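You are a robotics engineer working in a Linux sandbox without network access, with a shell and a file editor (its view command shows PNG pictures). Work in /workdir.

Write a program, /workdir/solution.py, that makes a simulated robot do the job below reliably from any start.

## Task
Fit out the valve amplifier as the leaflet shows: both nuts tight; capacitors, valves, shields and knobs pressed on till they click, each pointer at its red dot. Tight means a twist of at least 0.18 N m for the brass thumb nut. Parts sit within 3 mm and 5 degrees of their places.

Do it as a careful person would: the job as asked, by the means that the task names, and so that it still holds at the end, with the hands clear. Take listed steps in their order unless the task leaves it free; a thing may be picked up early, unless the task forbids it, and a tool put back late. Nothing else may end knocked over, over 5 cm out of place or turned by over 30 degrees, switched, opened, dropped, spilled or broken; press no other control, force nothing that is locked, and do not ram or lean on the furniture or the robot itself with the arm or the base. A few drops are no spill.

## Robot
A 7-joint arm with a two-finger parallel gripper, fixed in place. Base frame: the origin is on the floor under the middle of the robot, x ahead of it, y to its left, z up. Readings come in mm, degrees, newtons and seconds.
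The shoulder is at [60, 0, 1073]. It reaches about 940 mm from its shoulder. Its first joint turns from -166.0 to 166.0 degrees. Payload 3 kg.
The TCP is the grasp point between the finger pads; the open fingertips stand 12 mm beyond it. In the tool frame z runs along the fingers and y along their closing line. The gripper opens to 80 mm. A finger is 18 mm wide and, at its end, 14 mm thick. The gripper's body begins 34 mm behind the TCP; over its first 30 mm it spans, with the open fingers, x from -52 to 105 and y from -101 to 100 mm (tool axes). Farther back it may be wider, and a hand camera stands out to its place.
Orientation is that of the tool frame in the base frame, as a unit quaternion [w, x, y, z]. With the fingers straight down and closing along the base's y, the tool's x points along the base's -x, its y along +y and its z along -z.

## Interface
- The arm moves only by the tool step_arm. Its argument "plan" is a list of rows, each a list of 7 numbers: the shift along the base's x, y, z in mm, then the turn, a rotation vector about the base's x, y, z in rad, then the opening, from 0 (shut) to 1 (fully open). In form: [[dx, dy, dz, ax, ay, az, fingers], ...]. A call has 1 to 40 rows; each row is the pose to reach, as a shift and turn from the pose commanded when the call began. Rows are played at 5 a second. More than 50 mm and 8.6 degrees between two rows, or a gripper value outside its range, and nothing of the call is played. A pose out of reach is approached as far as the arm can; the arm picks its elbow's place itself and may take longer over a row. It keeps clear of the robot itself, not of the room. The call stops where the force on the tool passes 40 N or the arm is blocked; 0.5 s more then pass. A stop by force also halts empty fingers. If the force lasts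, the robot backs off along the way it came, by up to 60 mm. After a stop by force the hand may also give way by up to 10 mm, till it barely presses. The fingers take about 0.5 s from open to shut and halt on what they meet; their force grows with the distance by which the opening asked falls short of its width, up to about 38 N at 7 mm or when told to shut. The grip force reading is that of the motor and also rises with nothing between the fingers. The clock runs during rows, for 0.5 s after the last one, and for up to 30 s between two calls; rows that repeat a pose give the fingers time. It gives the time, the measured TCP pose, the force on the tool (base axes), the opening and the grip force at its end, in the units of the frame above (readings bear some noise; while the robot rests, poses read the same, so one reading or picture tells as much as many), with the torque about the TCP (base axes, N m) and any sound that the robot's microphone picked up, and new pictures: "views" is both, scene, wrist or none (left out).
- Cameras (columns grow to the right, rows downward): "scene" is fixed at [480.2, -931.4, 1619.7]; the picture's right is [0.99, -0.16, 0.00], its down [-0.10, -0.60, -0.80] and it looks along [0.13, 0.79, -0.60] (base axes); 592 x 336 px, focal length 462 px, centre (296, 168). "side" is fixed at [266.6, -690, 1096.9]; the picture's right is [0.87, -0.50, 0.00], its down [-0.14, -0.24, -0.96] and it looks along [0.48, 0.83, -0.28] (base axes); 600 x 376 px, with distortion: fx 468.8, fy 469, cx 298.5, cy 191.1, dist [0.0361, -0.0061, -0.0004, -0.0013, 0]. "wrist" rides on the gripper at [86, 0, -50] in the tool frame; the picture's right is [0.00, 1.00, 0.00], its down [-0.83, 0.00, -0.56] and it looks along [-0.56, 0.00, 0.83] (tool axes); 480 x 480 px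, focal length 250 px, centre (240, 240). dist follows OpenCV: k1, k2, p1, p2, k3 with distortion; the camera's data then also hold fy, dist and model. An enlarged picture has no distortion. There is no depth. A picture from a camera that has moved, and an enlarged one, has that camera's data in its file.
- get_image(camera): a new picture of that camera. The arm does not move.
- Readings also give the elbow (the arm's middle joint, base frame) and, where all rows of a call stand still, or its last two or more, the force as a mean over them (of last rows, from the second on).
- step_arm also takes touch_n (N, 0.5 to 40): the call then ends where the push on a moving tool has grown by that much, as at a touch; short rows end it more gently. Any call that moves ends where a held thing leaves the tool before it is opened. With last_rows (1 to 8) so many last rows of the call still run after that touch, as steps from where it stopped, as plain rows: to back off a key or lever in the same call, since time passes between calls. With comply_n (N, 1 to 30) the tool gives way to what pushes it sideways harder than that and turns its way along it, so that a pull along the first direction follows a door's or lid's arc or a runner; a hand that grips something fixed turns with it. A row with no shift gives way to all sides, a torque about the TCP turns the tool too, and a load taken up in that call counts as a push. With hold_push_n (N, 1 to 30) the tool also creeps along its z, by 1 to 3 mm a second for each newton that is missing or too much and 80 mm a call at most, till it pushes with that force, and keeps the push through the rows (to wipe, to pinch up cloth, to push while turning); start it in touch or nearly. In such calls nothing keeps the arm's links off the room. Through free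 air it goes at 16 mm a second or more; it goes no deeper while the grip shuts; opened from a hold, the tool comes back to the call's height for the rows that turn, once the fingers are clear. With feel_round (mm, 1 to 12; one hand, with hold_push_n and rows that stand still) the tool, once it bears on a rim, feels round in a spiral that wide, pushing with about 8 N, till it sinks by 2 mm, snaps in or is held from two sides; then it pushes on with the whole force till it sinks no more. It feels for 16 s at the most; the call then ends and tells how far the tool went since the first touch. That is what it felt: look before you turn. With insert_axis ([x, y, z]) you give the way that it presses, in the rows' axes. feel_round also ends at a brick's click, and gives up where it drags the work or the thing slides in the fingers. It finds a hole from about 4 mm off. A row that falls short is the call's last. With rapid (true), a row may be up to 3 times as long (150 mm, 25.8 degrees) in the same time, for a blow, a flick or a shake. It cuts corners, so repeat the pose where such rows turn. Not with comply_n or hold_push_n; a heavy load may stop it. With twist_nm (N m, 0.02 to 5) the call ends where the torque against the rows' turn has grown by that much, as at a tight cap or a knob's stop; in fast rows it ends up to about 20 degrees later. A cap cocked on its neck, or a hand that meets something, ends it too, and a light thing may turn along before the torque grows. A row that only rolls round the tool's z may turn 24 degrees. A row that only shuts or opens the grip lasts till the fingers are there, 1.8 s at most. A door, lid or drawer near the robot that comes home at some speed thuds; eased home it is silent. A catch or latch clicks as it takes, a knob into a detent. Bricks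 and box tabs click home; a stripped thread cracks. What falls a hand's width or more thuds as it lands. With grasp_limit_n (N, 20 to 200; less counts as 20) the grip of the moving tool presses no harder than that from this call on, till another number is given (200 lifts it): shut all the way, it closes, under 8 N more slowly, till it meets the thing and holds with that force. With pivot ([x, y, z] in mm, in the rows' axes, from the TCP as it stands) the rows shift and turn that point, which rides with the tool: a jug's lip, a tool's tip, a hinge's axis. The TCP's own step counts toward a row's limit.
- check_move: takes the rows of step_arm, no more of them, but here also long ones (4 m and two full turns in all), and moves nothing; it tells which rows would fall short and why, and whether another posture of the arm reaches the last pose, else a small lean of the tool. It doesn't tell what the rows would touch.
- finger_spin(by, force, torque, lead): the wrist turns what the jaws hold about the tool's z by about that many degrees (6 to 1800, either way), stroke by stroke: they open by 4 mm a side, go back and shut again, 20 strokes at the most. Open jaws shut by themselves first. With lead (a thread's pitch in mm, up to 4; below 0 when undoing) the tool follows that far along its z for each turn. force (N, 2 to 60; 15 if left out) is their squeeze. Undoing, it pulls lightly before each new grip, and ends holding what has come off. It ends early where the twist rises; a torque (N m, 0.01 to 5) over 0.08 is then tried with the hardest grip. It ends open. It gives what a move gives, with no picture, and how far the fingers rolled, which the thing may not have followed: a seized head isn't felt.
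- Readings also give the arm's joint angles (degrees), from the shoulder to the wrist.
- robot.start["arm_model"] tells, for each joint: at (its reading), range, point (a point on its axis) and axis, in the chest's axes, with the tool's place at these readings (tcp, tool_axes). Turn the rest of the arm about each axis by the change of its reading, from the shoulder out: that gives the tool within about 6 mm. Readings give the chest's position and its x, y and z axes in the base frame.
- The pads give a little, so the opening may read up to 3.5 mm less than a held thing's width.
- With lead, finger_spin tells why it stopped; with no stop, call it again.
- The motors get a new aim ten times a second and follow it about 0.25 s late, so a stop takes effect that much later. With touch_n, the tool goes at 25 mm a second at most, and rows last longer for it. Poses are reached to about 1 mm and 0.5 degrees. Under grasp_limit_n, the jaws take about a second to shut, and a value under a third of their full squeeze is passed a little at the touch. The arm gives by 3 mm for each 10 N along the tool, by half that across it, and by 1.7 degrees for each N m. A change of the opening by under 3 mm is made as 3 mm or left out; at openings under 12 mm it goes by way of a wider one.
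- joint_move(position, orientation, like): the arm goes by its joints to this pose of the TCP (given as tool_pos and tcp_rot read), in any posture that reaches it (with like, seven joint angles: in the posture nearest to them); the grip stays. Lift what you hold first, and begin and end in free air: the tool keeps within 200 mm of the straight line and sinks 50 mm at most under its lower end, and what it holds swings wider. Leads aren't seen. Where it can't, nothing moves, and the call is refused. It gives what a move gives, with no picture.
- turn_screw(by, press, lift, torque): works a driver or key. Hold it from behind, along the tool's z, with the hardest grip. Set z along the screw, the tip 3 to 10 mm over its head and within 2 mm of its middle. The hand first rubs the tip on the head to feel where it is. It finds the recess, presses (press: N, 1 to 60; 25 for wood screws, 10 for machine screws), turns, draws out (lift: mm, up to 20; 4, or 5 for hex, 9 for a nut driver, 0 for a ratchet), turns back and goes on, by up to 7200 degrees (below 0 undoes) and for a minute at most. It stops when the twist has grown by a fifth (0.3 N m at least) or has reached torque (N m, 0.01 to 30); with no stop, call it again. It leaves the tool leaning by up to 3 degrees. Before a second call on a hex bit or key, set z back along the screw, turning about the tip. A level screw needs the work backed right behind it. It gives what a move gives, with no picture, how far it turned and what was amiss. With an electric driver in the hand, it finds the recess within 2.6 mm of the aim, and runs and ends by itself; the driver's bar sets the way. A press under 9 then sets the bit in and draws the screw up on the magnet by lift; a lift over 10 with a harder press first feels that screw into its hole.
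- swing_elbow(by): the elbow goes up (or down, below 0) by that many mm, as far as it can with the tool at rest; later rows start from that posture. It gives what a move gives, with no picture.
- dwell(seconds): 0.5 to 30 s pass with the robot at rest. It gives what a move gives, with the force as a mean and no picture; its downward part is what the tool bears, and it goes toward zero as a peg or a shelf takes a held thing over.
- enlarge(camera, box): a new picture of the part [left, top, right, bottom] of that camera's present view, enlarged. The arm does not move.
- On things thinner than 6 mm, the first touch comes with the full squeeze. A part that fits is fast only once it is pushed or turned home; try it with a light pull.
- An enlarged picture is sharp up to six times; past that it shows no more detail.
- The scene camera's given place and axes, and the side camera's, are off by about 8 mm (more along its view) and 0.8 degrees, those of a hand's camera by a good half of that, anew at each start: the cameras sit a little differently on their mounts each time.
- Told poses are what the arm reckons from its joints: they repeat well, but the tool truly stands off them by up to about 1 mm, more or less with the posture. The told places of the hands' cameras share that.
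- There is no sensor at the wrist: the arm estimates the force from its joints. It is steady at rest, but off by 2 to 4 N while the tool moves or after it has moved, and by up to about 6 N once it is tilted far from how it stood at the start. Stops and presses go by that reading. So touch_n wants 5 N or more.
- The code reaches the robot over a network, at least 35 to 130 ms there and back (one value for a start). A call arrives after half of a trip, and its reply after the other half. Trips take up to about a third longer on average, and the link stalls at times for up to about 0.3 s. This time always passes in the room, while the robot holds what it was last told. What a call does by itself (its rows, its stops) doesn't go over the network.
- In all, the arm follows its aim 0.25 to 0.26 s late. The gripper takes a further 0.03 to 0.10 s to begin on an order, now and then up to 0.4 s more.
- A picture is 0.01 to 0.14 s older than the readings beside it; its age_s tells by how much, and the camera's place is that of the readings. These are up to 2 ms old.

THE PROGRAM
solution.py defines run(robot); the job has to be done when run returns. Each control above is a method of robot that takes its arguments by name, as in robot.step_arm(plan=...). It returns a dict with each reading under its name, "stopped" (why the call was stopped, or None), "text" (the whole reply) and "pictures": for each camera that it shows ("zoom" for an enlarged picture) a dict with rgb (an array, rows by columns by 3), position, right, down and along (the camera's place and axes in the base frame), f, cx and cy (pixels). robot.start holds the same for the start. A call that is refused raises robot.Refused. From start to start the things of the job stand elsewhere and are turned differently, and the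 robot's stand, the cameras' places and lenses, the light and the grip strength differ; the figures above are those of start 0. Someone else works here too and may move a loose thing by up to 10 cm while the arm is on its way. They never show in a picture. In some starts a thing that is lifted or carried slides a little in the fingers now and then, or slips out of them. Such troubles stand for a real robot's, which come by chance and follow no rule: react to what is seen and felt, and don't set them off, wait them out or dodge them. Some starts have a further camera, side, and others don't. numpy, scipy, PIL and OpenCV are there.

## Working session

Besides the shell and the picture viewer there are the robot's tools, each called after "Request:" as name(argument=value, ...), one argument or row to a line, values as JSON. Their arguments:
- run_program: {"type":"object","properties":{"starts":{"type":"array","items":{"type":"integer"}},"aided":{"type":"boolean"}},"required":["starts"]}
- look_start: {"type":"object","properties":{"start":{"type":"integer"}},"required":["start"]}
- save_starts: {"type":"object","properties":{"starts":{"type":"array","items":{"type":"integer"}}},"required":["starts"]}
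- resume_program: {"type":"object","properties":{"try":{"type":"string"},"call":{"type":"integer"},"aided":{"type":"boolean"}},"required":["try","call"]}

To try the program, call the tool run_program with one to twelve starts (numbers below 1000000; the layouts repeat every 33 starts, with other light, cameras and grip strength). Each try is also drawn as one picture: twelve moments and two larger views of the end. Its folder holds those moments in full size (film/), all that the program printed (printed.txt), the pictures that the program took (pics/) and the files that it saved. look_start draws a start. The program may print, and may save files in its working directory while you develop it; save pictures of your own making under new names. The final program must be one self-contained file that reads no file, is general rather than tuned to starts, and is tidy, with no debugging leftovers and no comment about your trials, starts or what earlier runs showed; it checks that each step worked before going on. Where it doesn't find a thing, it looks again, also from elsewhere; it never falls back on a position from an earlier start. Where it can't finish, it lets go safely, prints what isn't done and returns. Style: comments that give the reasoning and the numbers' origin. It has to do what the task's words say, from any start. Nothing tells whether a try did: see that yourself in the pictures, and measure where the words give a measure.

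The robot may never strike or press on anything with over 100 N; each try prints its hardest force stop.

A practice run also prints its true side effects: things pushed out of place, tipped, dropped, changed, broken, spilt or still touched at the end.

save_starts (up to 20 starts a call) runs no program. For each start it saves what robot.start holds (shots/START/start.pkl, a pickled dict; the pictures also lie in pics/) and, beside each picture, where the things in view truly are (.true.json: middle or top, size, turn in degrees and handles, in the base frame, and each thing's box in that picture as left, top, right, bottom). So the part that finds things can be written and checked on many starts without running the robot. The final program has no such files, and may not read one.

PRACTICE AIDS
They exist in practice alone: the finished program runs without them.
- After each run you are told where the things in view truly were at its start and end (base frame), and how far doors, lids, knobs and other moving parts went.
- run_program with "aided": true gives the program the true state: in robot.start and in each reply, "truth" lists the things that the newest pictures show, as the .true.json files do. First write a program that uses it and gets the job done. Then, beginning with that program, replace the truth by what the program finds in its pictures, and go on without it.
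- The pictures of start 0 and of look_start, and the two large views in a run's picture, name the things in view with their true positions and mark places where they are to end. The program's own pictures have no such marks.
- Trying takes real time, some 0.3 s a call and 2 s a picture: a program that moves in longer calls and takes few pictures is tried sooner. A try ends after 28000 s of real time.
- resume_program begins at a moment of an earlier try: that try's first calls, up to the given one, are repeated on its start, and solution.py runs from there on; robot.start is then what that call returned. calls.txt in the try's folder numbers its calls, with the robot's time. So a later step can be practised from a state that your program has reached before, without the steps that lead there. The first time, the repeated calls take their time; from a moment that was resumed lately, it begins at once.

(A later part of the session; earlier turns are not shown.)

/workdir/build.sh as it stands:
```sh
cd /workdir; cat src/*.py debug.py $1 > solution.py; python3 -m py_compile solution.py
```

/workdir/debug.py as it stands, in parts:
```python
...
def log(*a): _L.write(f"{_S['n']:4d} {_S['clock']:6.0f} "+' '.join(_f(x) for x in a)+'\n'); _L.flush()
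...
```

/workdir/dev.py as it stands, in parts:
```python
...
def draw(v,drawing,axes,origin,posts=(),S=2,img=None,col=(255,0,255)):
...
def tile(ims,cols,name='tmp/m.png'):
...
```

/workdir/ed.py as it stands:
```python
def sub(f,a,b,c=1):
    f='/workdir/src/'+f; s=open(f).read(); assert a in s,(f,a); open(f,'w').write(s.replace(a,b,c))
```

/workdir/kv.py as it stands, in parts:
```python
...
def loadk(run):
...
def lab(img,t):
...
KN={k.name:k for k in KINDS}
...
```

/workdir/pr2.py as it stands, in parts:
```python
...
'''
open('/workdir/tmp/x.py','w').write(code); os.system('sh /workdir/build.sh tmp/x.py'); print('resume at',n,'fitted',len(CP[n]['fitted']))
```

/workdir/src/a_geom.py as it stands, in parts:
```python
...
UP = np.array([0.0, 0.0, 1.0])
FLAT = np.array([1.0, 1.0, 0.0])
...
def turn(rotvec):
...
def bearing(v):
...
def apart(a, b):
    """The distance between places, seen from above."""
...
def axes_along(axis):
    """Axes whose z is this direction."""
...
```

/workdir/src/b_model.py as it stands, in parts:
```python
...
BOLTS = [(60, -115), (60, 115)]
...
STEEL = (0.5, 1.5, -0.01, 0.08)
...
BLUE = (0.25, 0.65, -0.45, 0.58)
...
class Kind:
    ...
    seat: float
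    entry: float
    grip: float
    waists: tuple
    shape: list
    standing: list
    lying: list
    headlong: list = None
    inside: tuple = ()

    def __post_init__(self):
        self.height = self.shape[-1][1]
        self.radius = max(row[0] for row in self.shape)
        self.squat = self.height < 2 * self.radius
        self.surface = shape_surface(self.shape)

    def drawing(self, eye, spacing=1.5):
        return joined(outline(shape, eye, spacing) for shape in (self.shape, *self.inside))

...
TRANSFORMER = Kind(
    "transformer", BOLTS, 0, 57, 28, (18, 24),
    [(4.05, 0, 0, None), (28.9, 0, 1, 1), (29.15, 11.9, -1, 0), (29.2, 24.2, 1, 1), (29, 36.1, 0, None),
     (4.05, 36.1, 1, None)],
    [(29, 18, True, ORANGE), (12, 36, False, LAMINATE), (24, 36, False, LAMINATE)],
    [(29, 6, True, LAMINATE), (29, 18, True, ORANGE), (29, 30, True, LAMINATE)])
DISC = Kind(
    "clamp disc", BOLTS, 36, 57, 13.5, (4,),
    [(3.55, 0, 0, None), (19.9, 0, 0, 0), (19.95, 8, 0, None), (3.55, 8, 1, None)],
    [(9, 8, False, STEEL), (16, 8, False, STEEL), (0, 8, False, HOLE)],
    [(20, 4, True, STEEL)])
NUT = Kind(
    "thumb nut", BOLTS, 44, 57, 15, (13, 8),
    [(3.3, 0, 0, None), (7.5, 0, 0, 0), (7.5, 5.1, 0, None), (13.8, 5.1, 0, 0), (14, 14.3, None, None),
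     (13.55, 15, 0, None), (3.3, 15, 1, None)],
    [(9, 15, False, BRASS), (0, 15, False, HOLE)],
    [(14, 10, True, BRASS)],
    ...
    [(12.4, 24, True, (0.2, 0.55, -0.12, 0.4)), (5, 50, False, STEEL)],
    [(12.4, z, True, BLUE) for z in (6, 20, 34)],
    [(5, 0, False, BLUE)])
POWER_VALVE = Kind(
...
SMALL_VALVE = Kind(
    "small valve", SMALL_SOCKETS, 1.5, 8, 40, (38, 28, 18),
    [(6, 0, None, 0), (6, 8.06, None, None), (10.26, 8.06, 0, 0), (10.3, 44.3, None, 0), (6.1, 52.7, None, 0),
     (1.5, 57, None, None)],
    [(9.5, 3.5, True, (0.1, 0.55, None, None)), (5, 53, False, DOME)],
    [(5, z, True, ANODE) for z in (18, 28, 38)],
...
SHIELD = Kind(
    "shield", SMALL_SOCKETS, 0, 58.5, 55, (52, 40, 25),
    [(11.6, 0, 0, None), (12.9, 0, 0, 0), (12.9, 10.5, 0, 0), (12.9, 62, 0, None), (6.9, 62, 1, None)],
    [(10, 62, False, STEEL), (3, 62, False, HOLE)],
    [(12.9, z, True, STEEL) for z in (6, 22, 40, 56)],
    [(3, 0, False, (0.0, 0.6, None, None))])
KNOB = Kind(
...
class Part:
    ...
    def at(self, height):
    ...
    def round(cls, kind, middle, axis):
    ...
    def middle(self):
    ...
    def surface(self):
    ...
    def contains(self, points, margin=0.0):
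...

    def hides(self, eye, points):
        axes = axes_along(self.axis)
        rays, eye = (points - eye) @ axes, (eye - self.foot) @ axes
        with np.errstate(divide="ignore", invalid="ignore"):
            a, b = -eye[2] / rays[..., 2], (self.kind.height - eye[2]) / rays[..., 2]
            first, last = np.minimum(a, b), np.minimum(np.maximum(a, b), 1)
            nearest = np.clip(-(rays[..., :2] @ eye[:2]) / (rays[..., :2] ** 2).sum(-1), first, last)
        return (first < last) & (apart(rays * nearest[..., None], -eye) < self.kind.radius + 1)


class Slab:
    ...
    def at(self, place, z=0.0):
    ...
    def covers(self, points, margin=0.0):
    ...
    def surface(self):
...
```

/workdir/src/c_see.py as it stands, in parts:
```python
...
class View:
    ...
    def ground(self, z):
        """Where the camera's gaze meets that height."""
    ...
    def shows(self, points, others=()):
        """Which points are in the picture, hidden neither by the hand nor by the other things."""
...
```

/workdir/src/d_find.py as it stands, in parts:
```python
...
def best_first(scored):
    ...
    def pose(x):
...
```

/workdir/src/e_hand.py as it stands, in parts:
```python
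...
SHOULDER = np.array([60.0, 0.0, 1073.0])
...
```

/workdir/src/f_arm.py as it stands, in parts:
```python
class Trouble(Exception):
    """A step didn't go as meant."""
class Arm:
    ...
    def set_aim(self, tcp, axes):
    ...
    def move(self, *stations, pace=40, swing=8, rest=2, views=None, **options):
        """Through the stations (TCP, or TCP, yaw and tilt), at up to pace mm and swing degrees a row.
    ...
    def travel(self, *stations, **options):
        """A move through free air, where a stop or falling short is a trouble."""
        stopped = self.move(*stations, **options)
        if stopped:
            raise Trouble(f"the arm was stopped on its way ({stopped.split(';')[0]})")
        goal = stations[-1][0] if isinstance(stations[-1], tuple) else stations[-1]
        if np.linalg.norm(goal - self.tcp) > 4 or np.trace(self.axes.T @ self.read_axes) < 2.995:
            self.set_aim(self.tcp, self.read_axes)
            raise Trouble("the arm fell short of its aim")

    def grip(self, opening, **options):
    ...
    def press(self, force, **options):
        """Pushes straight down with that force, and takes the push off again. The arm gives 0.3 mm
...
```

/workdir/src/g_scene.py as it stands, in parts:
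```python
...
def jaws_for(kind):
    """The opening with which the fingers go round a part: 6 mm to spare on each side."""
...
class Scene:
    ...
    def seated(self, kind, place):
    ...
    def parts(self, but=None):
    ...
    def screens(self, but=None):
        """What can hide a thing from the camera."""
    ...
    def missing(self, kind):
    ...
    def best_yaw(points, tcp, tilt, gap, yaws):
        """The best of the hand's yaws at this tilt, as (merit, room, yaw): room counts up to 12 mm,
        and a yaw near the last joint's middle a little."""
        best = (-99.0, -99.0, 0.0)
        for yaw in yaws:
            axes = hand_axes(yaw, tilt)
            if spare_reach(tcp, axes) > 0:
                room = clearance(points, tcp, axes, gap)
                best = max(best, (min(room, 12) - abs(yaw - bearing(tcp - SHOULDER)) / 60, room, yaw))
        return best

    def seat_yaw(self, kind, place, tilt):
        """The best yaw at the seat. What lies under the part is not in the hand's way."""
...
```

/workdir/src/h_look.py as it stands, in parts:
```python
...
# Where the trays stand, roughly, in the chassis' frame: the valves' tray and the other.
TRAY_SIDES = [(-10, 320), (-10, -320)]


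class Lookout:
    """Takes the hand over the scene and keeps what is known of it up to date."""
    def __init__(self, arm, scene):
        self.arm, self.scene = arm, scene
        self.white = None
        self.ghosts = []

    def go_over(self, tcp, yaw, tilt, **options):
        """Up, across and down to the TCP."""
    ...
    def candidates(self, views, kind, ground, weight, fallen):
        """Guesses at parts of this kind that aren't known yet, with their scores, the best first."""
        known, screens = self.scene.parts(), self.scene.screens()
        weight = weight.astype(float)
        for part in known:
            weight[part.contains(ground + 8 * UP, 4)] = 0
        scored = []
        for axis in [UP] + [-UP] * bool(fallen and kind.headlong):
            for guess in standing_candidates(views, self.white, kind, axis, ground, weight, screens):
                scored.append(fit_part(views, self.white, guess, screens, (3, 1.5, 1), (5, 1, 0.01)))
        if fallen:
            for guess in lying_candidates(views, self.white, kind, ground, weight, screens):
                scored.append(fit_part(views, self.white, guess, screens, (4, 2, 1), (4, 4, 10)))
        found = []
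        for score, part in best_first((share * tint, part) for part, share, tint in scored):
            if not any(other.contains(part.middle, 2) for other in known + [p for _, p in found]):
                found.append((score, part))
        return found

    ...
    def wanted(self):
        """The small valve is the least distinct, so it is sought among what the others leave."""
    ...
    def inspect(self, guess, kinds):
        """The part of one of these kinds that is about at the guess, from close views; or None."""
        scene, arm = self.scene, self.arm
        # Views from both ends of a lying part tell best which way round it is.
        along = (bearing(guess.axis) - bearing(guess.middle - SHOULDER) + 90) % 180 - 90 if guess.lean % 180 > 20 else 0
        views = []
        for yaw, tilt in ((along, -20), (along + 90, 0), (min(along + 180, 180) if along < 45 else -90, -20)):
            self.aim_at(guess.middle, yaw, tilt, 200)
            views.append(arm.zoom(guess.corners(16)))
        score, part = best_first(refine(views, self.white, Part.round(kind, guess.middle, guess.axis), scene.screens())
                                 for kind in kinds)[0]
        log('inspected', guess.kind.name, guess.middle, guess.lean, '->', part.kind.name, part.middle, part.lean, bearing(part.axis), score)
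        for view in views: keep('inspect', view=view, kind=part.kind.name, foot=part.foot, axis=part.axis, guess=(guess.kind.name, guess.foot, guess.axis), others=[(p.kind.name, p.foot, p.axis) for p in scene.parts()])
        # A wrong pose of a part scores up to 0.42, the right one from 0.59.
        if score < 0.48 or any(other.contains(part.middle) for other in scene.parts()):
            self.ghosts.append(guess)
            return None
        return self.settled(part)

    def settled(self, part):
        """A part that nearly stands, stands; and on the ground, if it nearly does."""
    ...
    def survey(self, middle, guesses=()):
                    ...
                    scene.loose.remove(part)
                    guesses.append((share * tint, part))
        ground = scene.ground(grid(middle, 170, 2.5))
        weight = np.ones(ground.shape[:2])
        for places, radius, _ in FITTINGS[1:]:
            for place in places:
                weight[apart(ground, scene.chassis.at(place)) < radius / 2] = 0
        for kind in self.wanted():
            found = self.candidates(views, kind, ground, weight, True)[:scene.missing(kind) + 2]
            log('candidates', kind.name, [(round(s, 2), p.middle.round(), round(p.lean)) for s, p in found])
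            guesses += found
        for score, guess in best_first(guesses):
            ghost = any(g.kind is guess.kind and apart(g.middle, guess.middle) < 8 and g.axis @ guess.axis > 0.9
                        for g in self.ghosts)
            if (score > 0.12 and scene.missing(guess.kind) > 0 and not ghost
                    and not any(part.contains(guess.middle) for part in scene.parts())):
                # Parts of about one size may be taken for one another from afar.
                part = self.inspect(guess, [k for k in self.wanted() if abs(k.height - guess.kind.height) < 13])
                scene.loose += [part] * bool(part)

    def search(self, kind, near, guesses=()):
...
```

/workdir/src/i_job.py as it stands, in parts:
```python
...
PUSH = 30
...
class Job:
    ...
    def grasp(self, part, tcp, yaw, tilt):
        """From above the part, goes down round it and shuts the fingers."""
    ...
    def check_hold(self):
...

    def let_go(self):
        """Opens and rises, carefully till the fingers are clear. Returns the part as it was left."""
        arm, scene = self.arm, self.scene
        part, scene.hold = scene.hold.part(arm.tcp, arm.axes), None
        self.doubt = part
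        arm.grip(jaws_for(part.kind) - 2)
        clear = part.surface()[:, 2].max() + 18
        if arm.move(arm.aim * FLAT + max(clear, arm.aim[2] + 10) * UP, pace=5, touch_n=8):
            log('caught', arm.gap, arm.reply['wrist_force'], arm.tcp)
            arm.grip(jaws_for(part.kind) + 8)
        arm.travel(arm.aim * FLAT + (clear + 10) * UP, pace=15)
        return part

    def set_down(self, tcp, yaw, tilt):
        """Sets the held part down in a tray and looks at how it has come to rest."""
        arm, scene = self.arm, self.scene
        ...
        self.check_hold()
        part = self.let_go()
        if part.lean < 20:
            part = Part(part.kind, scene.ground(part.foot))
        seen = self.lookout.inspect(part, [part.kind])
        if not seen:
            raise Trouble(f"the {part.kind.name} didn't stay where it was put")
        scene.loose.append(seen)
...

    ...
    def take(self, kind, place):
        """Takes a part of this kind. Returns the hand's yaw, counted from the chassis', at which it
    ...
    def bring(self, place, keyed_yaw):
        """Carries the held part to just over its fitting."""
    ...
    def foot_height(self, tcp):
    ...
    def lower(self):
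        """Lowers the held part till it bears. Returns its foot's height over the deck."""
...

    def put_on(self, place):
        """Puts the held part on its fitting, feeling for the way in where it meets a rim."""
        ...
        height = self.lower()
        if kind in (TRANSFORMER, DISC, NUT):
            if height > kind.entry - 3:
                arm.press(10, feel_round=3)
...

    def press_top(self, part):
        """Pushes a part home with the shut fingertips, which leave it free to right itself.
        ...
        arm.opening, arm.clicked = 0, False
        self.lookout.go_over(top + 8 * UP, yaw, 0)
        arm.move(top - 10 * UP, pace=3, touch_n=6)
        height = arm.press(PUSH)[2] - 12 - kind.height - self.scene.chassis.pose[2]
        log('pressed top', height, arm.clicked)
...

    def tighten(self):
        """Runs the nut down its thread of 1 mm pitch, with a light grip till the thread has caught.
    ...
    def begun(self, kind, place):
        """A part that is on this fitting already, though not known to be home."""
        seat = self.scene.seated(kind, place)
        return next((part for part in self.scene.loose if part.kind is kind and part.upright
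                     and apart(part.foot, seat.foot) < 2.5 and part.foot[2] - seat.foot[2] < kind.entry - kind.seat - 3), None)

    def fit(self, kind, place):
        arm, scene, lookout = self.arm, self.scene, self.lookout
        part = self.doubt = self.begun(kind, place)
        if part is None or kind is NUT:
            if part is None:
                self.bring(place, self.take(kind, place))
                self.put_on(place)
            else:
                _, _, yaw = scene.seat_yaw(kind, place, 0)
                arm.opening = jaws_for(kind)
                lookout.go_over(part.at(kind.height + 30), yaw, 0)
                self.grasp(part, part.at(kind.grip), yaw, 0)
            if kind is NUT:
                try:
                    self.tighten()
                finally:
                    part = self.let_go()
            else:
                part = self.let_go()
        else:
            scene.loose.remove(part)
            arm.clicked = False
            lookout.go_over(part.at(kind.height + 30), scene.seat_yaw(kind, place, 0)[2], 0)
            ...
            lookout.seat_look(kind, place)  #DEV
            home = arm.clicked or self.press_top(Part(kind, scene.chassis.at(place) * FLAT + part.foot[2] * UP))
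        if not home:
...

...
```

Request:
resume_program(
  try="023_start1",
  call=197,
  aided=true,
)

```text
start 1: the program crashed; ended at 1167 s after 108 calls; force stops 0; side effects: none; picture: runs/025_start1/film.png
truly, at the start (base frame, mm): amplifier chassis middle [612.0, 171.0, 794.0], turned -90.0 degrees; ring transformer middle [698.0, -94.0, 763.0], turned -83.0 degrees; clamp disc middle [618.0, -103.0, 749.0], turned -83.0 degrees; ring transformer middle [710.0, -197.0, 763.0], turned -83.0 degrees; clamp disc middle [630.0, -206.0, 749.0], turned -83.0 degrees; small valve middle [567.0, 548.0, 773.0], turned -89.0 degrees; valve shield middle [499.0, 547.0, 776.0], turned -89.0 degrees; small valve middle [568.0, 476.0, 773.0], turned -89.0 degrees; valve shield middle [500.0, 475.0, 776.0], turned -89.0 degrees; small valve middle [570.0, 404.0, 773.0], turned -89.0 degrees; valve shield middle [502.0, 403.0, 776.0], turned -89.0 degrees; rectifier valve middle [635.0, 549.0, 791.0], turned -89.0 degrees; power valve middle [636.0, 477.0, 786.0], turned -89.0 degrees; power valve middle [638.0, 405.0, 786.0], turned -89.0 degrees; can capacitor middle [703.0, 551.0, 770.0], turned -89.0 degrees; can capacitor middle [706.0, 407.0, 770.0], turned -89.0 degrees
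truly, at the end (base frame, mm): amplifier chassis middle [611.0, 171.0, 794.0], turned -90.0 degrees; ring transformer middle [671.0, 55.0, 810.0], turned -60.0 degrees; clamp disc middle [671.0, 55.0, 832.0], turned -118.0 degrees; ring transformer middle [672.0, 285.0, 810.0], turned -32.0 degrees; small valve middle [546.0, 296.0, 822.0], turned -49.0 degrees; valve shield middle [499.0, 547.0, 776.0], turned -89.0 degrees; small valve middle [546.0, 243.0, 822.0], turned -173.0 degrees; valve shield middle [500.0, 475.0, 776.0], turned -89.0 degrees; small valve middle [546.0, 190.0, 822.0], turned -135.0 degrees; valve shield middle [545.0, 190.0, 823.0], turned -139.0 degrees; rectifier valve middle [608.0, 246.0, 840.0], turned -109.0 degrees; power valve middle [607.0, 171.0, 835.0], turned -113.0 degrees; power valve middle [607.0, 96.0, 835.0], turned -125.0 degrees; can capacitor middle [676.0, 200.0, 817.0], turned -72.0 degrees; can capacitor middle [675.0, 140.0, 817.0], turned -87.0 degrees; pointer knob middle [497.0, -97.0, 755.0], turned -48.0 degrees
Trouble: the arm fell short of its aim.
Trouble: there is no way to take the shield.
Trouble: there is no way to take the shield.
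Trouble: there is no way to take the shield.
Trouble: there is no way to take the shield.
Trouble: there is no way to take the shield.
Trouble: there is no way to take the shield.
Trouble: there is no way to take the shield.
Trouble: there is no way to take the shield.
Trouble: there is no way to take the shield.
Traceback (most recent call last):
  File "solution.py", line 1910, in run
    try: _run(_S['robot'])
         ~~~~^^^^^^^^^^^^^
  File "solution.py", line 1931, in _run
    globals().get('_exp',Job.do_rest)(job)
    ~~~~~~~~~~~~~~~~~~~~~~~~~~~~~~~~~^^^^^
  File "solution.py", line 1860, in do_rest
    self.insist(self.step, kind, place)
    ~~~~~~~~~~~^^^^^^^^^^^^^^^^^^^^^^^^
  File "solution.py", line 1839, in insist
    return step(*arguments)
  File "solution.py", line 1848, in step
    self.fit(kind, place)
    ~~~~~~~~^^^^^^^^^^^^^
  File "solution.py", line 1776, in fit
    self.bring(place, self.take(kind, place))
                      ~~~~~~~~~^^^^^^^^^^^^^
  File "solution.py", line 1653, in take
    part, yaw, tilt = self.choose(kind, place)
                      ~~~~~~~~~~~^^^^^^^^^^^^^
  File "solution.py", line 1646, in choose
    self.shift(part)
    ~~~~~~~~~~^^^^^^
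  File "solution.py", line 1575, in shift
    raise Trouble(f"there is no way to take the {part.kind.name}")
<run_path>.Trouble: there is no way to take the shield
```

```bash
cd /workdir; cut -c1-210 runs/025_start1/log.txt | grep -v -E " (found|chassis|down|deck) " | head -70; grep -E "reach|short" runs/025_start1/raw.txt | cut -c1-400 | head -3
```

```text
   1    779 plan small valve 12.00 48.23 0
   4    784 close small valve [569.57 477.51 744.57] [ 1.58 -0.    0.01] 0.92 0.69
   7    790 gripped 19.90 44.50 [-0.4, -1.5, 0.2]
   7    790 bring 12.07 -38.40 None
  11    803 lowered 9.59 [-0.6, 1.3, 0.8] stopped in row 4: the force on the tool changed by as much as was asked; the commanded pose now lies on the row's line, as far along as the tool got False
  12    808 pressed {'feel_round': 2} 1.59 True [-1.0, -0.7, 1.9] ['chest position: [-0.0, -0.2, 1073.0]', 'chest axes: [[1.0, 0.0, 0.0001], [0.0, 1.0, 0.0001], [-0.0001, -0.0001, 1.0]]', 'heard: snap', 'stoppe
  16    814 seat small valve [ 0.84 -0.84 -2.06] 0.91 0.04
  16    814 DONE small valve (-66, 72)
  16    814 plan small valve 12.32 42.26 0
  19    820 close small valve [568.24 549.9  744.57] [1.66 1.6  0.01] 0.89 0.71
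  22    826 gripped 19.90 44.80 [0.0, -0.2, 0.9]
  22    826 bring 12.32 86.37 None
  26    838 lowered 8.61 [-0.4, -0.5, -0.7] stopped in row 5: the force on the tool changed by as much as was asked; the commanded pose now lies on the row's line, as far along as the tool got False
  27    844 pressed {'feel_round': 2} 0.21 True [-0.8, -1.1, 2.9] ['chest position: [-0.0, -0.2, 1073.0]', 'chest axes: [[1.0, 0.0, 0.0001], [0.0, 1.0, 0.0001], [-0.0001, -0.0001, 1.0]]', 'heard: snap', 'stoppe
  31    849 seat small valve [-0.07  0.03  0.06] 0.92 0.32
  31    849 DONE small valve (-66, 125)
  31    849 plan shield 10.73 47.31 0
  34    854 close shield [503.03 404.24 744.54] [-0.39  0.64 -0.03] 1.00 0.89
  37    860 gripped 25.20 17.70 [0.1, 0.5, 0.9]
  37    860 bring 10.73 -3.57 None
  41    874 lowered 6.85 [-0.5, 1.2, 1.1] stopped in row 18: the force on the tool changed by as much as was asked; the commanded pose now lies on the row's line, as far along as the tool got False
  43    892 pressed {'feel_round': 2} -0.45 False [0.8, 2.1, 2.9] ['elbow: [227.9, 50.9, 1349.1]', "joints allow a turn about the tool's z of: [130.0, -270.0]", 'chest position: [0.1, -0.1, 1073.0]', 'chest axe
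  45    895 pressed {} -16.85 True [3.0, 2.3, 7.6] ['elbow: [239.0, 54.2, 1340.9]', "joints allow a turn about the tool's z of: [130.0, -270.0]", 'chest position: [0.1, -0.1, 1073.0]', 'chest axes: [[1.0, 0.0, 
  48    901 TROUBLE the arm fell short of its aim
  52    913 candidates shield [(np.float64(0.38), array([534.,  54., 823.]), 180), (np.float64(0.35), array([501., 167., 771.]), 180), (np.float64(0.34), array([637., 291., 823.]), 180)]
  58    945 inspected shield [533.98  53.71 823.06] 180.00 -> shield [539.96  68.82 824.36] 138.73 4.46 0.27
  64    969 inspected shield [500.88 167.43 770.56] 180.00 -> shield [515.77 159.02 764.69] 141.08 -8.97 0.26
  70    992 inspected shield [636.6  290.71 822.61] 180.00 -> shield [652.72 273.81 824.07] 21.99 -115.68 0.22
  74   1010 candidates shield [(np.float64(0.52), array([635.,  49., 823.]), 180), (np.float64(0.5), array([391., 232., 771.]), 180), (np.float64(0.47), array([331., 269., 771.]), 180)]
  80   1041 inspected shield [635.1   48.68 823.28] 180.00 -> shield [649.56  53.2  830.58] 16.92 -94.14 0.11
  86   1063 inspected shield [390.62 231.74 770.96] 180.00 -> shield [380.98 224.77 768.8 ] 141.16 33.58 0.34
  92   1087 inspected shield [331.33 269.15 770.89] 180.00 -> shield [323.67 255.32 769.58] 147.86 -1.51 0.45
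  96   1111 candidates shield [(np.float64(0.38), array([691., 219., 805.]), 89), (np.float64(0.38), array([503., 312., 771.]), 180), (np.float64(0.37), array([622., 232., 823.]), 180)]
 102   1145 inspected shield [691.27 219.1  805.28] 89.50 -> shield [695.77 229.05 800.02] 64.73 99.94 0.19
 108   1167 inspected shield [502.82 312.08 770.77] 180.00 -> shield [520.44 321.42 765.61] 142.65 -103.42 0.56
 108   1167 shift shield [520.44 321.42 765.61] 142.65 -103.42 None
 108   1167 TROUBLE there is no way to take the shield
 108   1167 shift shield [520.44 321.42 765.61] 142.65 -103.42 None
 108   1167 TROUBLE there is no way to take the shield
 108   1167 shift shield [520.44 321.42 765.61] 142.65 -103.42 None
 108   1167 TROUBLE there is no way to take the shield
 108   1167 shift shield [520.44 321.42 765.61] 142.65 -103.42 None
 108   1167 TROUBLE there is no way to take the shield
 108   1167 shift shield [520.44 321.42 765.61] 142.65 -103.42 None
 108   1167 TROUBLE there is no way to take the shield
 108   1167 shift shield [520.44 321.42 765.61] 142.65 -103.42 None
 108   1167 TROUBLE there is no way to take the shield
 108   1167 shift shield [520.44 321.42 765.61] 142.65 -103.42 None
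 108   1167 TROUBLE there is no way to take the shield
 108   1167 shift shield [520.44 321.42 765.61] 142.65 -103.42 None
 108   1167 TROUBLE there is no way to take the shield
 108   1167 shift shield [520.44 321.42 765.61] 142.65 -103.42 None
 108   1167 TROUBLE there is no way to take the shield
 108   1167 Traceback (most recent call last):
  File "solution.py", line 1910, in run
    try: _run(_S['robot'])
         ~~~~^^^^^^^^^^^^^
  File "solution.py", line 1931, in _run
    globals().get('_exp',Job.do_rest)(job)
    ~~~~~~~~~~~~~~~~~~~~~~~~~~~~~~~~~^^^^^
  File "solution.py", line 1860, in do_rest
    self.insist(self.step, kind, place)
    ~~~~~~~~~~~^^^^^^^^^^^^^^^^^^^^^^^^
  File "solution.py", line 1839, in insist
    return step(*arguments)
  File "solution.py", line 1848, in step
    self.fit(kind, place)
    ~~~~~~~~^^^^^^^^^^^^^
  File "solution.py", line 1776, in fit
    self.bring(place, self.take(kind, place))
```

```bash
cd /workdir; sed -n '37,49p' runs/025_start1/raw.txt | sed 's/j\[[^]]*\]//; s/"joints allow[^"]*"//' | cut -c1-330; cat > tmp/k3.py <<'E'
exec(open('/workdir/kv.py').read())
K=loadk(sys.argv[1]); I=[k for k in K if k['tag']=='inspect']; sel=[int(a) for a in sys.argv[2:]] or range(len(I)//3); ims=[]
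for i in sel:
    for k in I[3*i:3*i+3]: ims.append(lab(draw(k['view'],KN[k['kind']].drawing,axes_along(k['axis']),k['foot'],S=330/k['view'].rgb.shape[0]),str(k['n'])))
tile(ims,3 if len(ims)<7 else 6)
E
python3 tmp/k3.py 025_start1 5 7
```

```text
37 859.7 step_arm {'grasp_limit_n': 20} [502.3, 403.0, 799.0] F[0.1, 0.5, 0.9] T[0.05, -0.13, -0.01] g25.2  []
38 867.1 step_arm {'views': 'wrist'} [546.3, 190.1, 955.1] F[-0.5, 1.0, 0.6] T[-0.07, -0.13, -0.04] g25.2  []
39 867.1 get_image {'camera': 'scene'} None FNone TNone gNone jNone ['taken']
40 869.4 step_arm {} [546.4, 190.3, 911.8] F[-0.5, 0.0, 0.5] T[0.17, -0.25, 0.01] g25.2  []
41 873.6 step_arm {'touch_n': 6} [546.9, 190.1, 853.4] F[-0.5, 1.2, 1.1] T[-0.14, 0.0, -0.01] g25.2  ["stopped in row 18: the force on the tool changed by as much as was asked; the commanded pose now lies on the row's line, as far along as the tool got"]
42 891.0 step_arm {'hold_push_n': 30, 'insert_axis': [0, 0, -1], 'feel_round': 2} [546.0, 189.4, 846.1] F[0.4, 2.6, 7.1] T[0.32, -0.42, -0.02] g25.2  ['the tool went since the first touch: [-0.3, -0.9, -0.6]']
43 891.9 step_arm {} [545.8, 189.6, 846.1] F[0.8, 2.1, 2.9] T[0.3, -0.43, -0.03] g25.2  []
44 894.1 step_arm {'hold_push_n': 30, 'insert_axis': [0, 0, -1]} [546.5, 190.3, 829.7] F[-1.3, 0.6, 19.8] T[-0.01, -0.09, 0.06] g25.2  ['heard: snap']
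45 895.0 step_arm {} [546.5, 190.3, 829.7] F[3.0, 2.3, 7.6] T[0.0, -0.17, 0.06] g25.2  []
46 896.8 step_arm {} [546.4, 190.3, 829.7] F[-0.6, -0.8, 0.7] T[0.07, -0.07, 0.06] g36.1  []
47 899.6 step_arm {'touch_n': 8} [544.3, 188.1, 851.5] F[-1.3, 0.4, -0.4] T[0.02, -0.31, -0.05] g36.1  []
48 900.9 step_arm {} [544.1, 188.4, 861.7] F[-0.2, 0.3, -0.3] T[0.06, -0.07, -0.02] g36.1  []
49 904.7 step_arm {'views': 'wrist'} [533.8, 204.6, 1054.4] F[-0.3, 0.5, 0.3] T[0.05, -0.07, -0.04] g36.1  []
```

View /workdir/tmp/m.png

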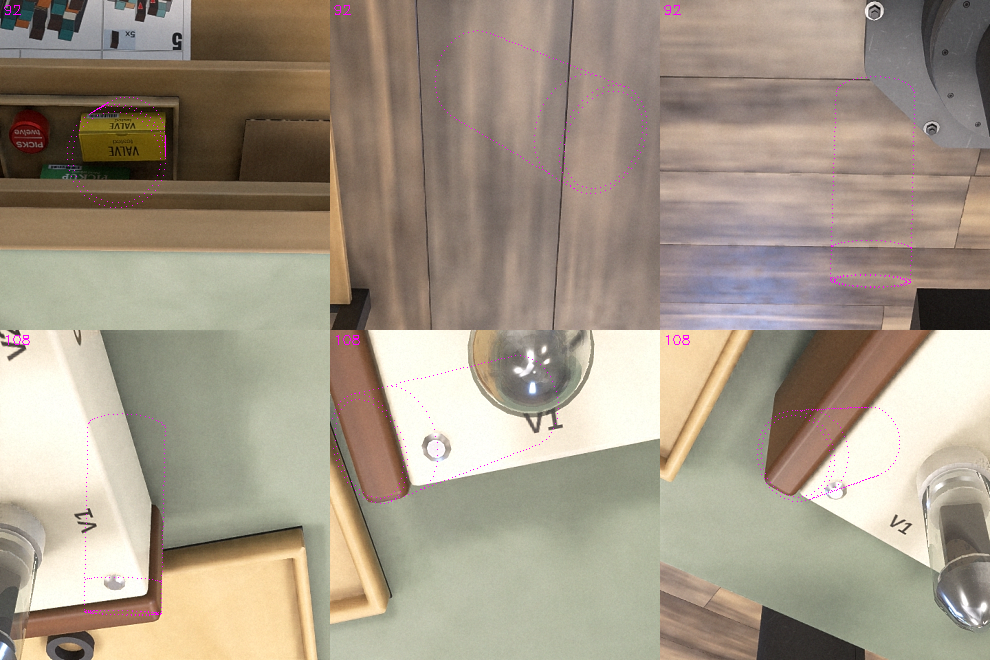

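```bash
cd /workdir; python3 - <<'E'
from ed import sub
sub('b_model.py','''    [(12.4, z, True, BLUE) for z in (6, 20, 34)],
    [(5, 0, False, BLUE)])''','''    [(12.4, z, True, BLUE) for z in (6, 20, 34)])''')
sub('b_model.py','''    [(12.9, z, True, STEEL) for z in (6, 22, 40, 56)],
    [(3, 0, False, (0.0, 0.6, None, None))])''','''    [(12.9, z, True, STEEL) for z in (6, 22, 40, 56)])''')
sub('b_model.py','''    def hides(self, eye, points):
        axes = axes_along(self.axis)''','''    def clashes(self, others):
        """Whether it is where another part is. Only a shield can be round a small valve."""
        return any(other.contains(self.middle) and (self.kind, other.kind) != (SHIELD, SMALL_VALVE) for other in others)

    def hides(self, eye, points):
        axes = axes_along(self.axis)''')
sub('f_arm.py','''        if np.linalg.norm(goal - self.tcp) > 4 or np.trace(self.axes.T @ self.read_axes) < 2.995:
            self.set_aim(self.tcp, self.read_axes)
            raise Trouble("the arm fell short of its aim")
''','''        off = np.linalg.norm(goal - self.tcp), Rotation.from_matrix(self.axes.T @ self.read_axes).magnitude()
        if off[0] > 2 or off[1] > math.radians(1.5):
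            log('off', goal - self.tcp, np.degrees(off[1]))
            self.set_aim(self.tcp, self.read_axes)
        if off[0] > 8 or off[1] > math.radians(5):
            raise Trouble("the arm fell short of its aim")
''')
sub('h_look.py','''            if not any(other.contains(part.middle, 2) for other in known + [p for _, p in found]):
                found.append((score, part))
''','''            if not part.clashes(known + [other for _, other in found]):
                found.append((score, part))
''')
sub('h_look.py','''        """The part of one of these kinds that is about at the guess, from close views; or None."""''','''        """The score and pose of a part of one of these kinds about at the guess, from close views."""''')
sub('h_look.py','''        # A wrong pose of a part scores up to 0.42, the right one from 0.59.
        if score < 0.48 or any(other.contains(part.middle) for other in scene.parts()):
            self.ghosts.append(guess)
            return None
        return self.settled(part)
''','''        surface = part.surface()
        shown = np.mean([view.shows(surface, scene.screens()) for view in views])
        sunk = np.mean(surface[:, 2] < scene.ground(surface)[:, 2] - 3)
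        log('   shown', shown, 'sunk', sunk)
        return score * (shown > 0.3 and sunk < 0.06 and not part.clashes(scene.parts())), self.settled(part)
''')
sub('h_look.py','''        for score, guess in best_first(guesses):
            ghost = any(g.kind is guess.kind and apart(g.middle, guess.middle) < 8 and g.axis @ guess.axis > 0.9
                        for g in self.ghosts)
            if (score > 0.12 and scene.missing(guess.kind) > 0 and not ghost
                    and not any(part.contains(guess.middle) for part in scene.parts())):
                # Parts of about one size may be taken for one another from afar.
                part = self.inspect(guess, [k for k in self.wanted() if abs(k.height - guess.kind.height) < 13])
                scene.loose += [part] * bool(part)
''','''        self.follow_up([guess for score, guess in best_first(guesses) if score > 0.12])

    def follow_up(self, guesses):
        """Inspects the guesses in turn. A part that is seen well counts at once, one that is seen
        fairly only if no better one turns up."""
        scene, fair = self.scene, []
        for guess in guesses:
            tried = any(g.kind is guess.kind and apart(g.middle, guess.middle) < 8 and g.axis @ guess.axis > 0.9
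                        for g in self.tried)
            if scene.missing(guess.kind) > 0 and not tried and not guess.clashes(scene.parts()):
                self.tried.append(guess)
                # Parts of about one size may be taken for one another from afar.
                score, part = self.inspect(guess, [k for k in self.wanted() if abs(k.height - guess.kind.height) < 13])
                if score > SEEN_WELL:
                    scene.loose.append(part)
                elif score > SEEN_FAIRLY:
                    fair.append((score, part))
        for _, part in best_first(fair):
            if scene.missing(part.kind) > 0 and not part.clashes(scene.parts()):
                scene.loose.append(part)
''')
sub('h_look.py','self.ghosts = []','self.tried = []',2)
sub('h_look.py','''TRAY_SIDES = [(-10, 320), (-10, -320)]
''','''TRAY_SIDES = [(-10, 320), (-10, -320)]
# In close views a part scores from 0.55 up, a wrong pose of it or anything else up to 0.45.
SEEN_WELL, SEEN_FAIRLY = 0.58, 0.47
''')
sub('h_look.py','''            guesses += found
''','''            # Far from the chassis and the trays lie leaflet, cables and the bench's edge.
            guesses += [(score if any(slab.covers(part.middle, 45) for slab in scene.trays + [scene.chassis])
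                         else score / 2, part) for score, part in found]
''')
sub('h_look.py','''            found = self.candidates(views, kind, ground, weight, True)[:scene.missing(kind) + 2]
''','''            found = self.candidates(views, kind, ground, weight, True)
''')
sub('h_look.py','''            guesses += [(score if any(slab.covers(part.middle, 45) for slab in scene.trays + [scene.chassis])
                         else score / 2, part) for score, part in found]
''','''            guesses += best_first((score if any(slab.covers(part.middle, 45) for slab in scene.trays + [scene.chassis])
                                   else score / 2, part) for score, part in found)[:scene.missing(kind) + 2]
''')
sub('h_look.py',"[(round(s, 2), p.middle.round(), round(p.lean)) for s, p in found])","[(round(float(s), 2), p.middle.round().tolist(), round(p.lean)) for s, p in found[:5]])")
sub('i_job.py','''        seen = self.lookout.inspect(part, [part.kind])
        if not seen:
''','''        score, seen = self.lookout.inspect(part, [part.kind])
        if score < SEEN_FAIRLY:
''')
s=open('src/i_job.py').read()
a=s.index('    def put_on('); b=s.index('    def press_top(')
s=s[:a]+'''    def put_on(self):
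        """Puts the held part on its fitting, feeling for the way in where it meets a rim."""
        arm, kind = self.arm, self.scene.hold.kind
        # A shield would slide in the light grip; it is pushed home once it has been let go.
        firm = kind.clicks and kind is not SHIELD
        height = self.lower()
        for width in (2, 3):
            if not arm.clicked and height > kind.mouth - 3:
                height = self.foot_height(arm.press(PUSH if firm else 12, feel_round=width))
                log('felt', width, height, arm.clicked, arm.reply['wrist_force'], arm.reply['text'].split('\\n')[-3:])
                self.check_hold()
        if not arm.clicked and height > kind.mouth - 3:
            raise Trouble(f"the {kind.name} doesn't go onto its fitting")
        if firm and not arm.clicked:
            height = self.foot_height(arm.press(PUSH))
            log('pressed', height, arm.clicked)

'''+s[b:]
s=s.replace("self.put_on(place)","self.put_on()")
s=s.replace('''        return next((part for part in self.scene.loose if part.kind is kind and part.upright
                     and apart(part.foot, seat.foot) < 2.5 and part.foot[2] - seat.foot[2] < kind.entry - kind.seat - 3), None)
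''','''        return next((part for part in self.scene.loose if part.kind is kind and part.upright
                     and apart(part.foot, seat.foot) < 2.5 and part.foot[2] < self.scene.chassis.pose[2] + kind.mouth - 3), None)
''')
s=s.replace('''        if kind in (TRANSFORMER, DISC, NUT):
            _, seen''','''        if not kind.clicks:
            _, seen''')
s=s.replace('''home = arm.clicked or self.press_top(Part(kind, scene.chassis.at(place) * FLAT + part.foot[2] * UP))''','''home = arm.clicked or self.press_top(scene.seated(kind, place))''')
s=s.replace('''        self.lookout.go_over(top + 8 * UP, yaw, 0)
        arm.move(top - 10 * UP, pace=3, touch_n=6)
''','''        self.lookout.go_over(top + (kind.mouth - kind.seat + 4) * UP, yaw, 0)
        if not arm.move(top - 4 * UP, pace=3, touch_n=6):
            arm.travel(top + 18 * UP, pace=15)
            return False
''')
s=s.replace('''        part, scene.hold = scene.hold.part(arm.tcp, arm.axes), None
        self.doubt = part
''','''        part, scene.hold = scene.hold.part(arm.tcp, arm.axes), None
        # A part that has slid up in the fingers is not as deep as they are.
        part.foot[2] += max(0, least_height - part.surface()[:, 2].min())
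        self.doubt = part
''')
s=s.replace('''    def let_go(self):
        """Opens and rises, carefully till the fingers are clear. Returns the part as it was left."""''','''    def let_go(self, least_height):
        """Opens and rises, carefully till the fingers are clear. Returns the part as it was left."""''')
s=s.replace('''        part = self.let_go()
        if part.lean < 20''','''        part = self.let_go(scene.ground(tcp)[2])
        if part.lean < 20''')
a=s.index('    def fit(self'); b=s.index("        if not kind.clicks:")
s=s[:a]+'''    def fit(self, kind, place):
        arm, scene, lookout = self.arm, self.scene, self.lookout
        part = self.doubt = self.begun(kind, place)
        if part is None:
            self.bring(place, self.take(kind, place))
            self.put_on()
        else:
            # The fingers go round it, so that all goes on as if they had put it there.
            _, _, yaw = scene.seat_yaw(kind, place, 0)
            arm.opening, arm.clicked = jaws_for(kind), False
            lookout.go_over(part.at(kind.height + 30), yaw, 0)
            if kind is NUT:
                self.grasp(part, part.at(kind.grip), yaw, 0)
            else:
                scene.loose.remove(part)
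        if scene.hold:
            try:
                if kind is NUT:
                    self.tighten()
            finally:
                self.let_go(scene.seated(kind, place).foot[2])
'''+s[b:]
s=s.replace('''            # The fingers go round it, so that all goes on as if they had put it there.
''','')
open('src/i_job.py','w').write(s)
sub('b_model.py','''        self.squat = self''','''        self.clicks = self.places is not BOLTS
        self.mouth = self.mouth or self.entry
        self.squat = self''')
sub('b_model.py','''    inside: tuple = ()
''','''    inside: tuple = ()
    mouth: float = None
''')
sub('b_model.py','''    [(12.9, z, True, STEEL) for z in (6, 22, 40, 56)])''','''    [(12.9, z, True, STEEL) for z in (6, 22, 40, 56)],
    mouth=8)''')
E
python3 pr2.py 025_start1 31;  sed -n '29,33p' runs/025_start1/calls.txt; sed -n '1,2p;226,230p' runs/025_start1/calls.txt
```

```text
resume at 31 fitted 14
29 80.7 s step_arm
30 83.4 s step_arm
31 84.8 s step_arm
32 93.4 s step_arm
33 95.7 s step_arm
1 3.4 s step_arm
2 7.3 s step_arm
226 848.1 s step_arm
227 849.4 s step_arm
228 849.5 s enlarge
229 853.8 s step_arm
230 853.8 s get_image
```

```bash
cd /workdir; sed -i "s/print('resume at',n,/off=len(open(f'\/workdir\/runs\/{run}\/calls.txt').readlines())-len(open(f'\/workdir\/runs\/{run}\/raw.txt').readlines()); print('resume at',n+off,/" pr2.py; python3 pr2.py 025_start1 31; cat > lg.sh <<'E'
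cut -c1-${2:-150} /workdir/runs/$1*/log.txt | grep -v -E " (found|chassis|down|deck|known|gripped|bring|plan|close|spun|DONE) " | sed 's/stopped in row [0-9]*: the force on.*/touch/; s/\[.chest.*//; s/\[.elbow.*//'
E
```

```text
resume at 228 fitted 14
```

Request:
resume_program(
  try="025_start1",
  call=228,
  aided=true,
)

```text
start 1: the program ran to its end; ended at 1176 s after 136 calls; force stops 0; side effects: none; picture: runs/026_start1/film.png
truly, at the start (base frame, mm): amplifier chassis middle [612.0, 171.0, 794.0], turned -90.0 degrees; ring transformer middle [698.0, -94.0, 763.0], turned -83.0 degrees; clamp disc middle [618.0, -103.0, 749.0], turned -83.0 degrees; ring transformer middle [710.0, -197.0, 763.0], turned -83.0 degrees; clamp disc middle [630.0, -206.0, 749.0], turned -83.0 degrees; small valve middle [567.0, 548.0, 773.0], turned -89.0 degrees; valve shield middle [499.0, 547.0, 776.0], turned -89.0 degrees; small valve middle [568.0, 476.0, 773.0], turned -89.0 degrees; valve shield middle [500.0, 475.0, 776.0], turned -89.0 degrees; small valve middle [570.0, 404.0, 773.0], turned -89.0 degrees; valve shield middle [502.0, 403.0, 776.0], turned -89.0 degrees; rectifier valve middle [635.0, 549.0, 791.0], turned -89.0 degrees; power valve middle [636.0, 477.0, 786.0], turned -89.0 degrees; power valve middle [638.0, 405.0, 786.0], turned -89.0 degrees; can capacitor middle [703.0, 551.0, 770.0], turned -89.0 degrees; can capacitor middle [706.0, 407.0, 770.0], turned -89.0 degrees
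truly, at the end (base frame, mm): amplifier chassis middle [611.0, 171.0, 794.0], turned -90.0 degrees; ring transformer middle [670.0, 55.0, 810.0], turned -60.0 degrees; clamp disc middle [671.0, 55.0, 832.0], turned -118.0 degrees; ring transformer middle [672.0, 285.0, 810.0], turned -32.0 degrees; clamp disc middle [673.0, 285.0, 832.0], turned -29.0 degrees; small valve middle [546.0, 296.0, 822.0], turned -49.0 degrees; valve shield middle [546.0, 296.0, 823.0], turned -58.0 degrees; small valve middle [546.0, 243.0, 822.0], turned -173.0 degrees; valve shield middle [546.0, 243.0, 823.0], turned 171.0 degrees; small valve middle [545.0, 190.0, 822.0], turned -135.0 degrees; valve shield middle [545.0, 190.0, 823.0], turned -139.0 degrees; rectifier valve middle [608.0, 246.0, 840.0], turned -109.0 degrees; power valve middle [607.0, 171.0, 835.0], turned -113.0 degrees; power valve middle [607.0, 96.0, 835.0], turned -125.0 degrees; can capacitor middle [676.0, 200.0, 817.0], turned -72.0 degrees; can capacitor middle [675.0, 140.0, 817.0], turned -87.0 degrees
Trouble: the knob is not where it was.
```

```bash
cd /workdir; sh lg.sh 026; grep close runs/026*/log.txt
```

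```text
  11    875 lowered 1.34 [-1.8, 0.1, 4.3] touch
  15    880 seat shield [-0.03  0.02  1.25] 0.98 0.97
  19    888 pressed top 1.34 True
  20    890 off [1.07 0.59 4.46] 0.23
  30    916 lowered 0.78 [-0.4, 0.8, 1.9] touch
  34    922 seat shield [-0.35  0.07  1.52] 0.95 0.87
  38    932 pressed top 1.18 True
  39    934 off [1.52 1.11 5.62] 0.23
  49    959 lowered 0.98 [-1.6, -0.7, 1.6] touch
  53    965 seat shield [ 0.28 -0.02  0.89] 0.99 0.94
  57    974 pressed top 1.18 True
  58    976 off [ 0.51 -0.4   5.12] 0.16
  61    982 TROUBLE the knob is not where it was
  65    994 tray [ 609.12 -155.2   745.02    6.85] 0.89
  65    994 candidates knob [(0.38, [568.0, -86.0, 756.0], 0), (0.09, [507.0, -226.0, 756.0], 90)]
  71   1015 inspected knob [498.75 -96.38 754.7 ] 0.00 -> knob [ 487.58 -104.71  762.22] 134.28 -30.21 0.04
  71   1015    shown 1.00 sunk 0.00
  77   1038 inspected knob [568.15 -85.51 755.79] 0.00 -> knob [568.03 -85.89 754.86] 0.15 132.21 0.71
  77   1038    shown 1.00 sunk 0.00
  81   1053 pointer 42.10 3.74 42.18 0
  83   1061 pointer again 42.64
  90   1077 lowered 5.25 [-1.6, 0.6, 0.9] touch
  92   1080 pressed 4.05 True
  95   1086 off [-0.6  -0.1   2.97] 0.26
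  96   1086 seat knob [-0.42  0.31  0.38] 0.93 0.41
  97   1086 seat knob [-0.41  0.23  0.38] 0.93 0.40
  97   1086 pointer off 0.61
 100   1092 pointer -13.18 10.11 42.43 -5
 102   1098 pointer again -12.98
 109   1116 lowered 5.29 [-2.1, 0.5, 1.7] touch
 111   1119 pressed 4.19 True
 114   1125 off [-0.5  -0.5   3.26] 0.39
 115   1125 seat knob [-0.5  -0.22  0.29] 0.97 0.84
 116   1125 seat knob [-0.5  -0.24  0.32] 0.98 0.84
 116   1125 pointer off -0.35
 119   1133 pointer 65.67 1.39 156.75 -5
 122   1145 pointer again 66.78
 130   1164 lowered 14.67 [0.0, 0.2, 0.3] touch
 131   1171 felt 2 3.67 True [0.9, -1.3, 0.5] 
 135   1176 seat knob [-0.03 -0.15  0.49] 0.95 0.55
 136   1176 seat knob [-0.03 -0.13  0.48] 0.96 0.58
 136   1176 pointer off 0.41
   4    854 close shield [502.97 403.94 744.54] [-0.45  0.35 -0.02] 1.00 0.88
  23    895 close shield [501.28 476.08 744.57] [-0.57  0.53  0.01] 0.98 0.76
  42    938 close shield [499.68 548.11 744.57] [-0.47  0.32  0.  ] 0.99 0.82
  61    982 close knob [496.32 -93.58 744.7 ] [-2.43  2.8  -0.  ] 0.15 0.05
  81   1053 close knob [567.6  -85.23 744.95] [-0.43  0.65 -0.07] 0.98 0.59
  83   1061 close knob [567.73 -85.71 744.94] [ 0.13 -0.48 -0.02] 0.96 0.41
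 100   1092 close knob [ 506.49 -167.42  744.73] [-0.84  0.52  0.03] 0.98 0.80
 102   1098 close knob [ 506.21 -167.49  744.72] [-0.27 -0.07 -0.01] 0.98 0.48
 119   1133 close knob [ 515.06 -238.89  744.72] [-0.86  0.58  0.02] 0.98 0.38
 122   1145 close knob [ 515.06 -239.32  744.7 ] [ 0.   -0.43 -0.02] 0.98 0.15
```

View /workdir/runs/026_start1/film.png

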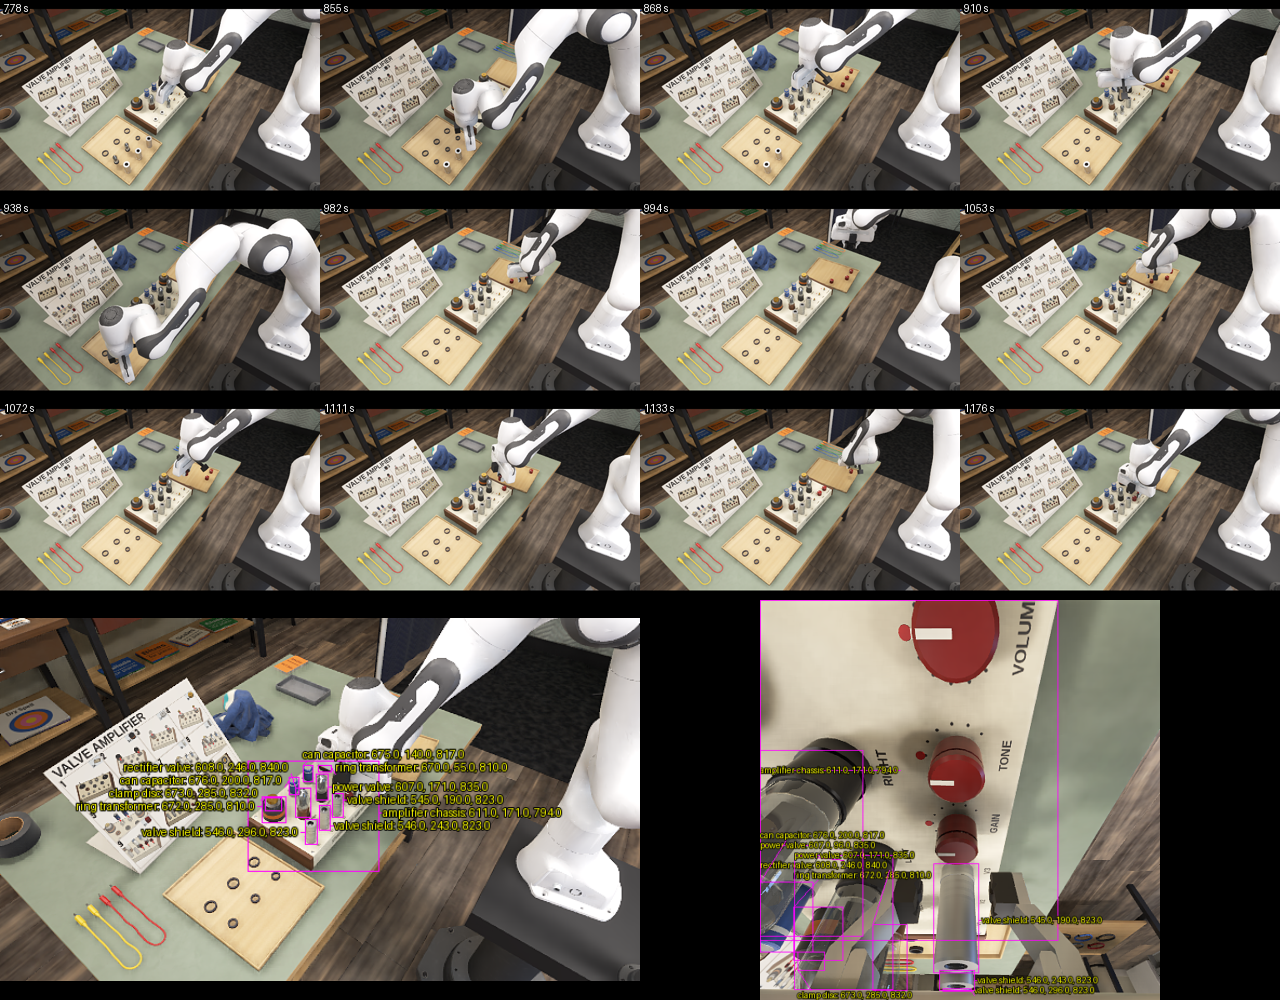

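```bash
cd /workdir; sed -n '18,20p;91,95p' runs/026_start1/raw.txt | sed 's/j\[[^]]*\]//; s/"joints allow[^"]*"//' | cut -c1-200;  python3 - <<'E'
from ed import sub
sub('g_scene.py','''        """The best of the hand's yaws at this tilt, as (merit, room, yaw): room counts up to 12 mm,
        and a yaw near the last joint's middle a little."""''','''        """The best of the hand's yaws at this tilt, as (merit, room, yaw): room counts up to 12 mm,
        its first 4 mm threefold, and a yaw near the last joint's middle a little."""''')
sub('g_scene.py','''                best = max(best, (min(room, 12) - abs(yaw - bearing(tcp - SHOULDER)) / 60, room, yaw))''','''                merit = min(room, 12) - 2 * max(0, 4 - room) - abs(yaw - bearing(tcp - SHOULDER)) / 60
                best = max(best, (merit, room, yaw))''')
E
sh build.sh
```

```text
18 887.4 step_arm {'hold_push_n': 30, 'insert_axis': [0, 0, -1]} [547.1, 190.6, 866.9] F[-7.8, -2.2, 30.3] T[-0.25, 0.2, 0.01] g0.0  ['heard: snap']
19 888.4 step_arm {} [546.6, 190.5, 866.9] F[-0.7, -1.7, 10.5] T[-0.13, 0.03, 0.0] g0.0  []
20 890.3 step_arm {} [545.3, 189.7, 879.1] F[-0.8, 0.5, -0.2] T[-0.01, -0.18, 0.01] g0.0  []
91 1079.1 step_arm {'hold_push_n': 30, 'insert_axis': [0, 0, -1]} [544.6, 40.4, 815.7] F[-13.4, -1.7, 29.4] T[-0.16, -0.24, 0.0] g23.1  ['heard: snap']
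92 1080.1 step_arm {} [544.6, 40.4, 815.7] F[-6.2, -1.0, 9.6] T[0.0, -0.3, 0.01] g23.1  []
93 1081.8 step_arm {} [544.7, 40.6, 815.8] F[-1.1, 0.3, 0.3] T[0.05, -0.18, 0.03] g34.0  []
94 1084.2 step_arm {'touch_n': 8} [545.2, 40.5, 831.5] F[-2.4, 1.0, 0.0] T[0.06, -0.36, -0.1] g34.0  []
95 1085.5 step_arm {} [545.2, 40.5, 840.8] F[-0.8, 0.7, -0.5] T[-0.09, -0.33, -0.11] g34.0  []
```

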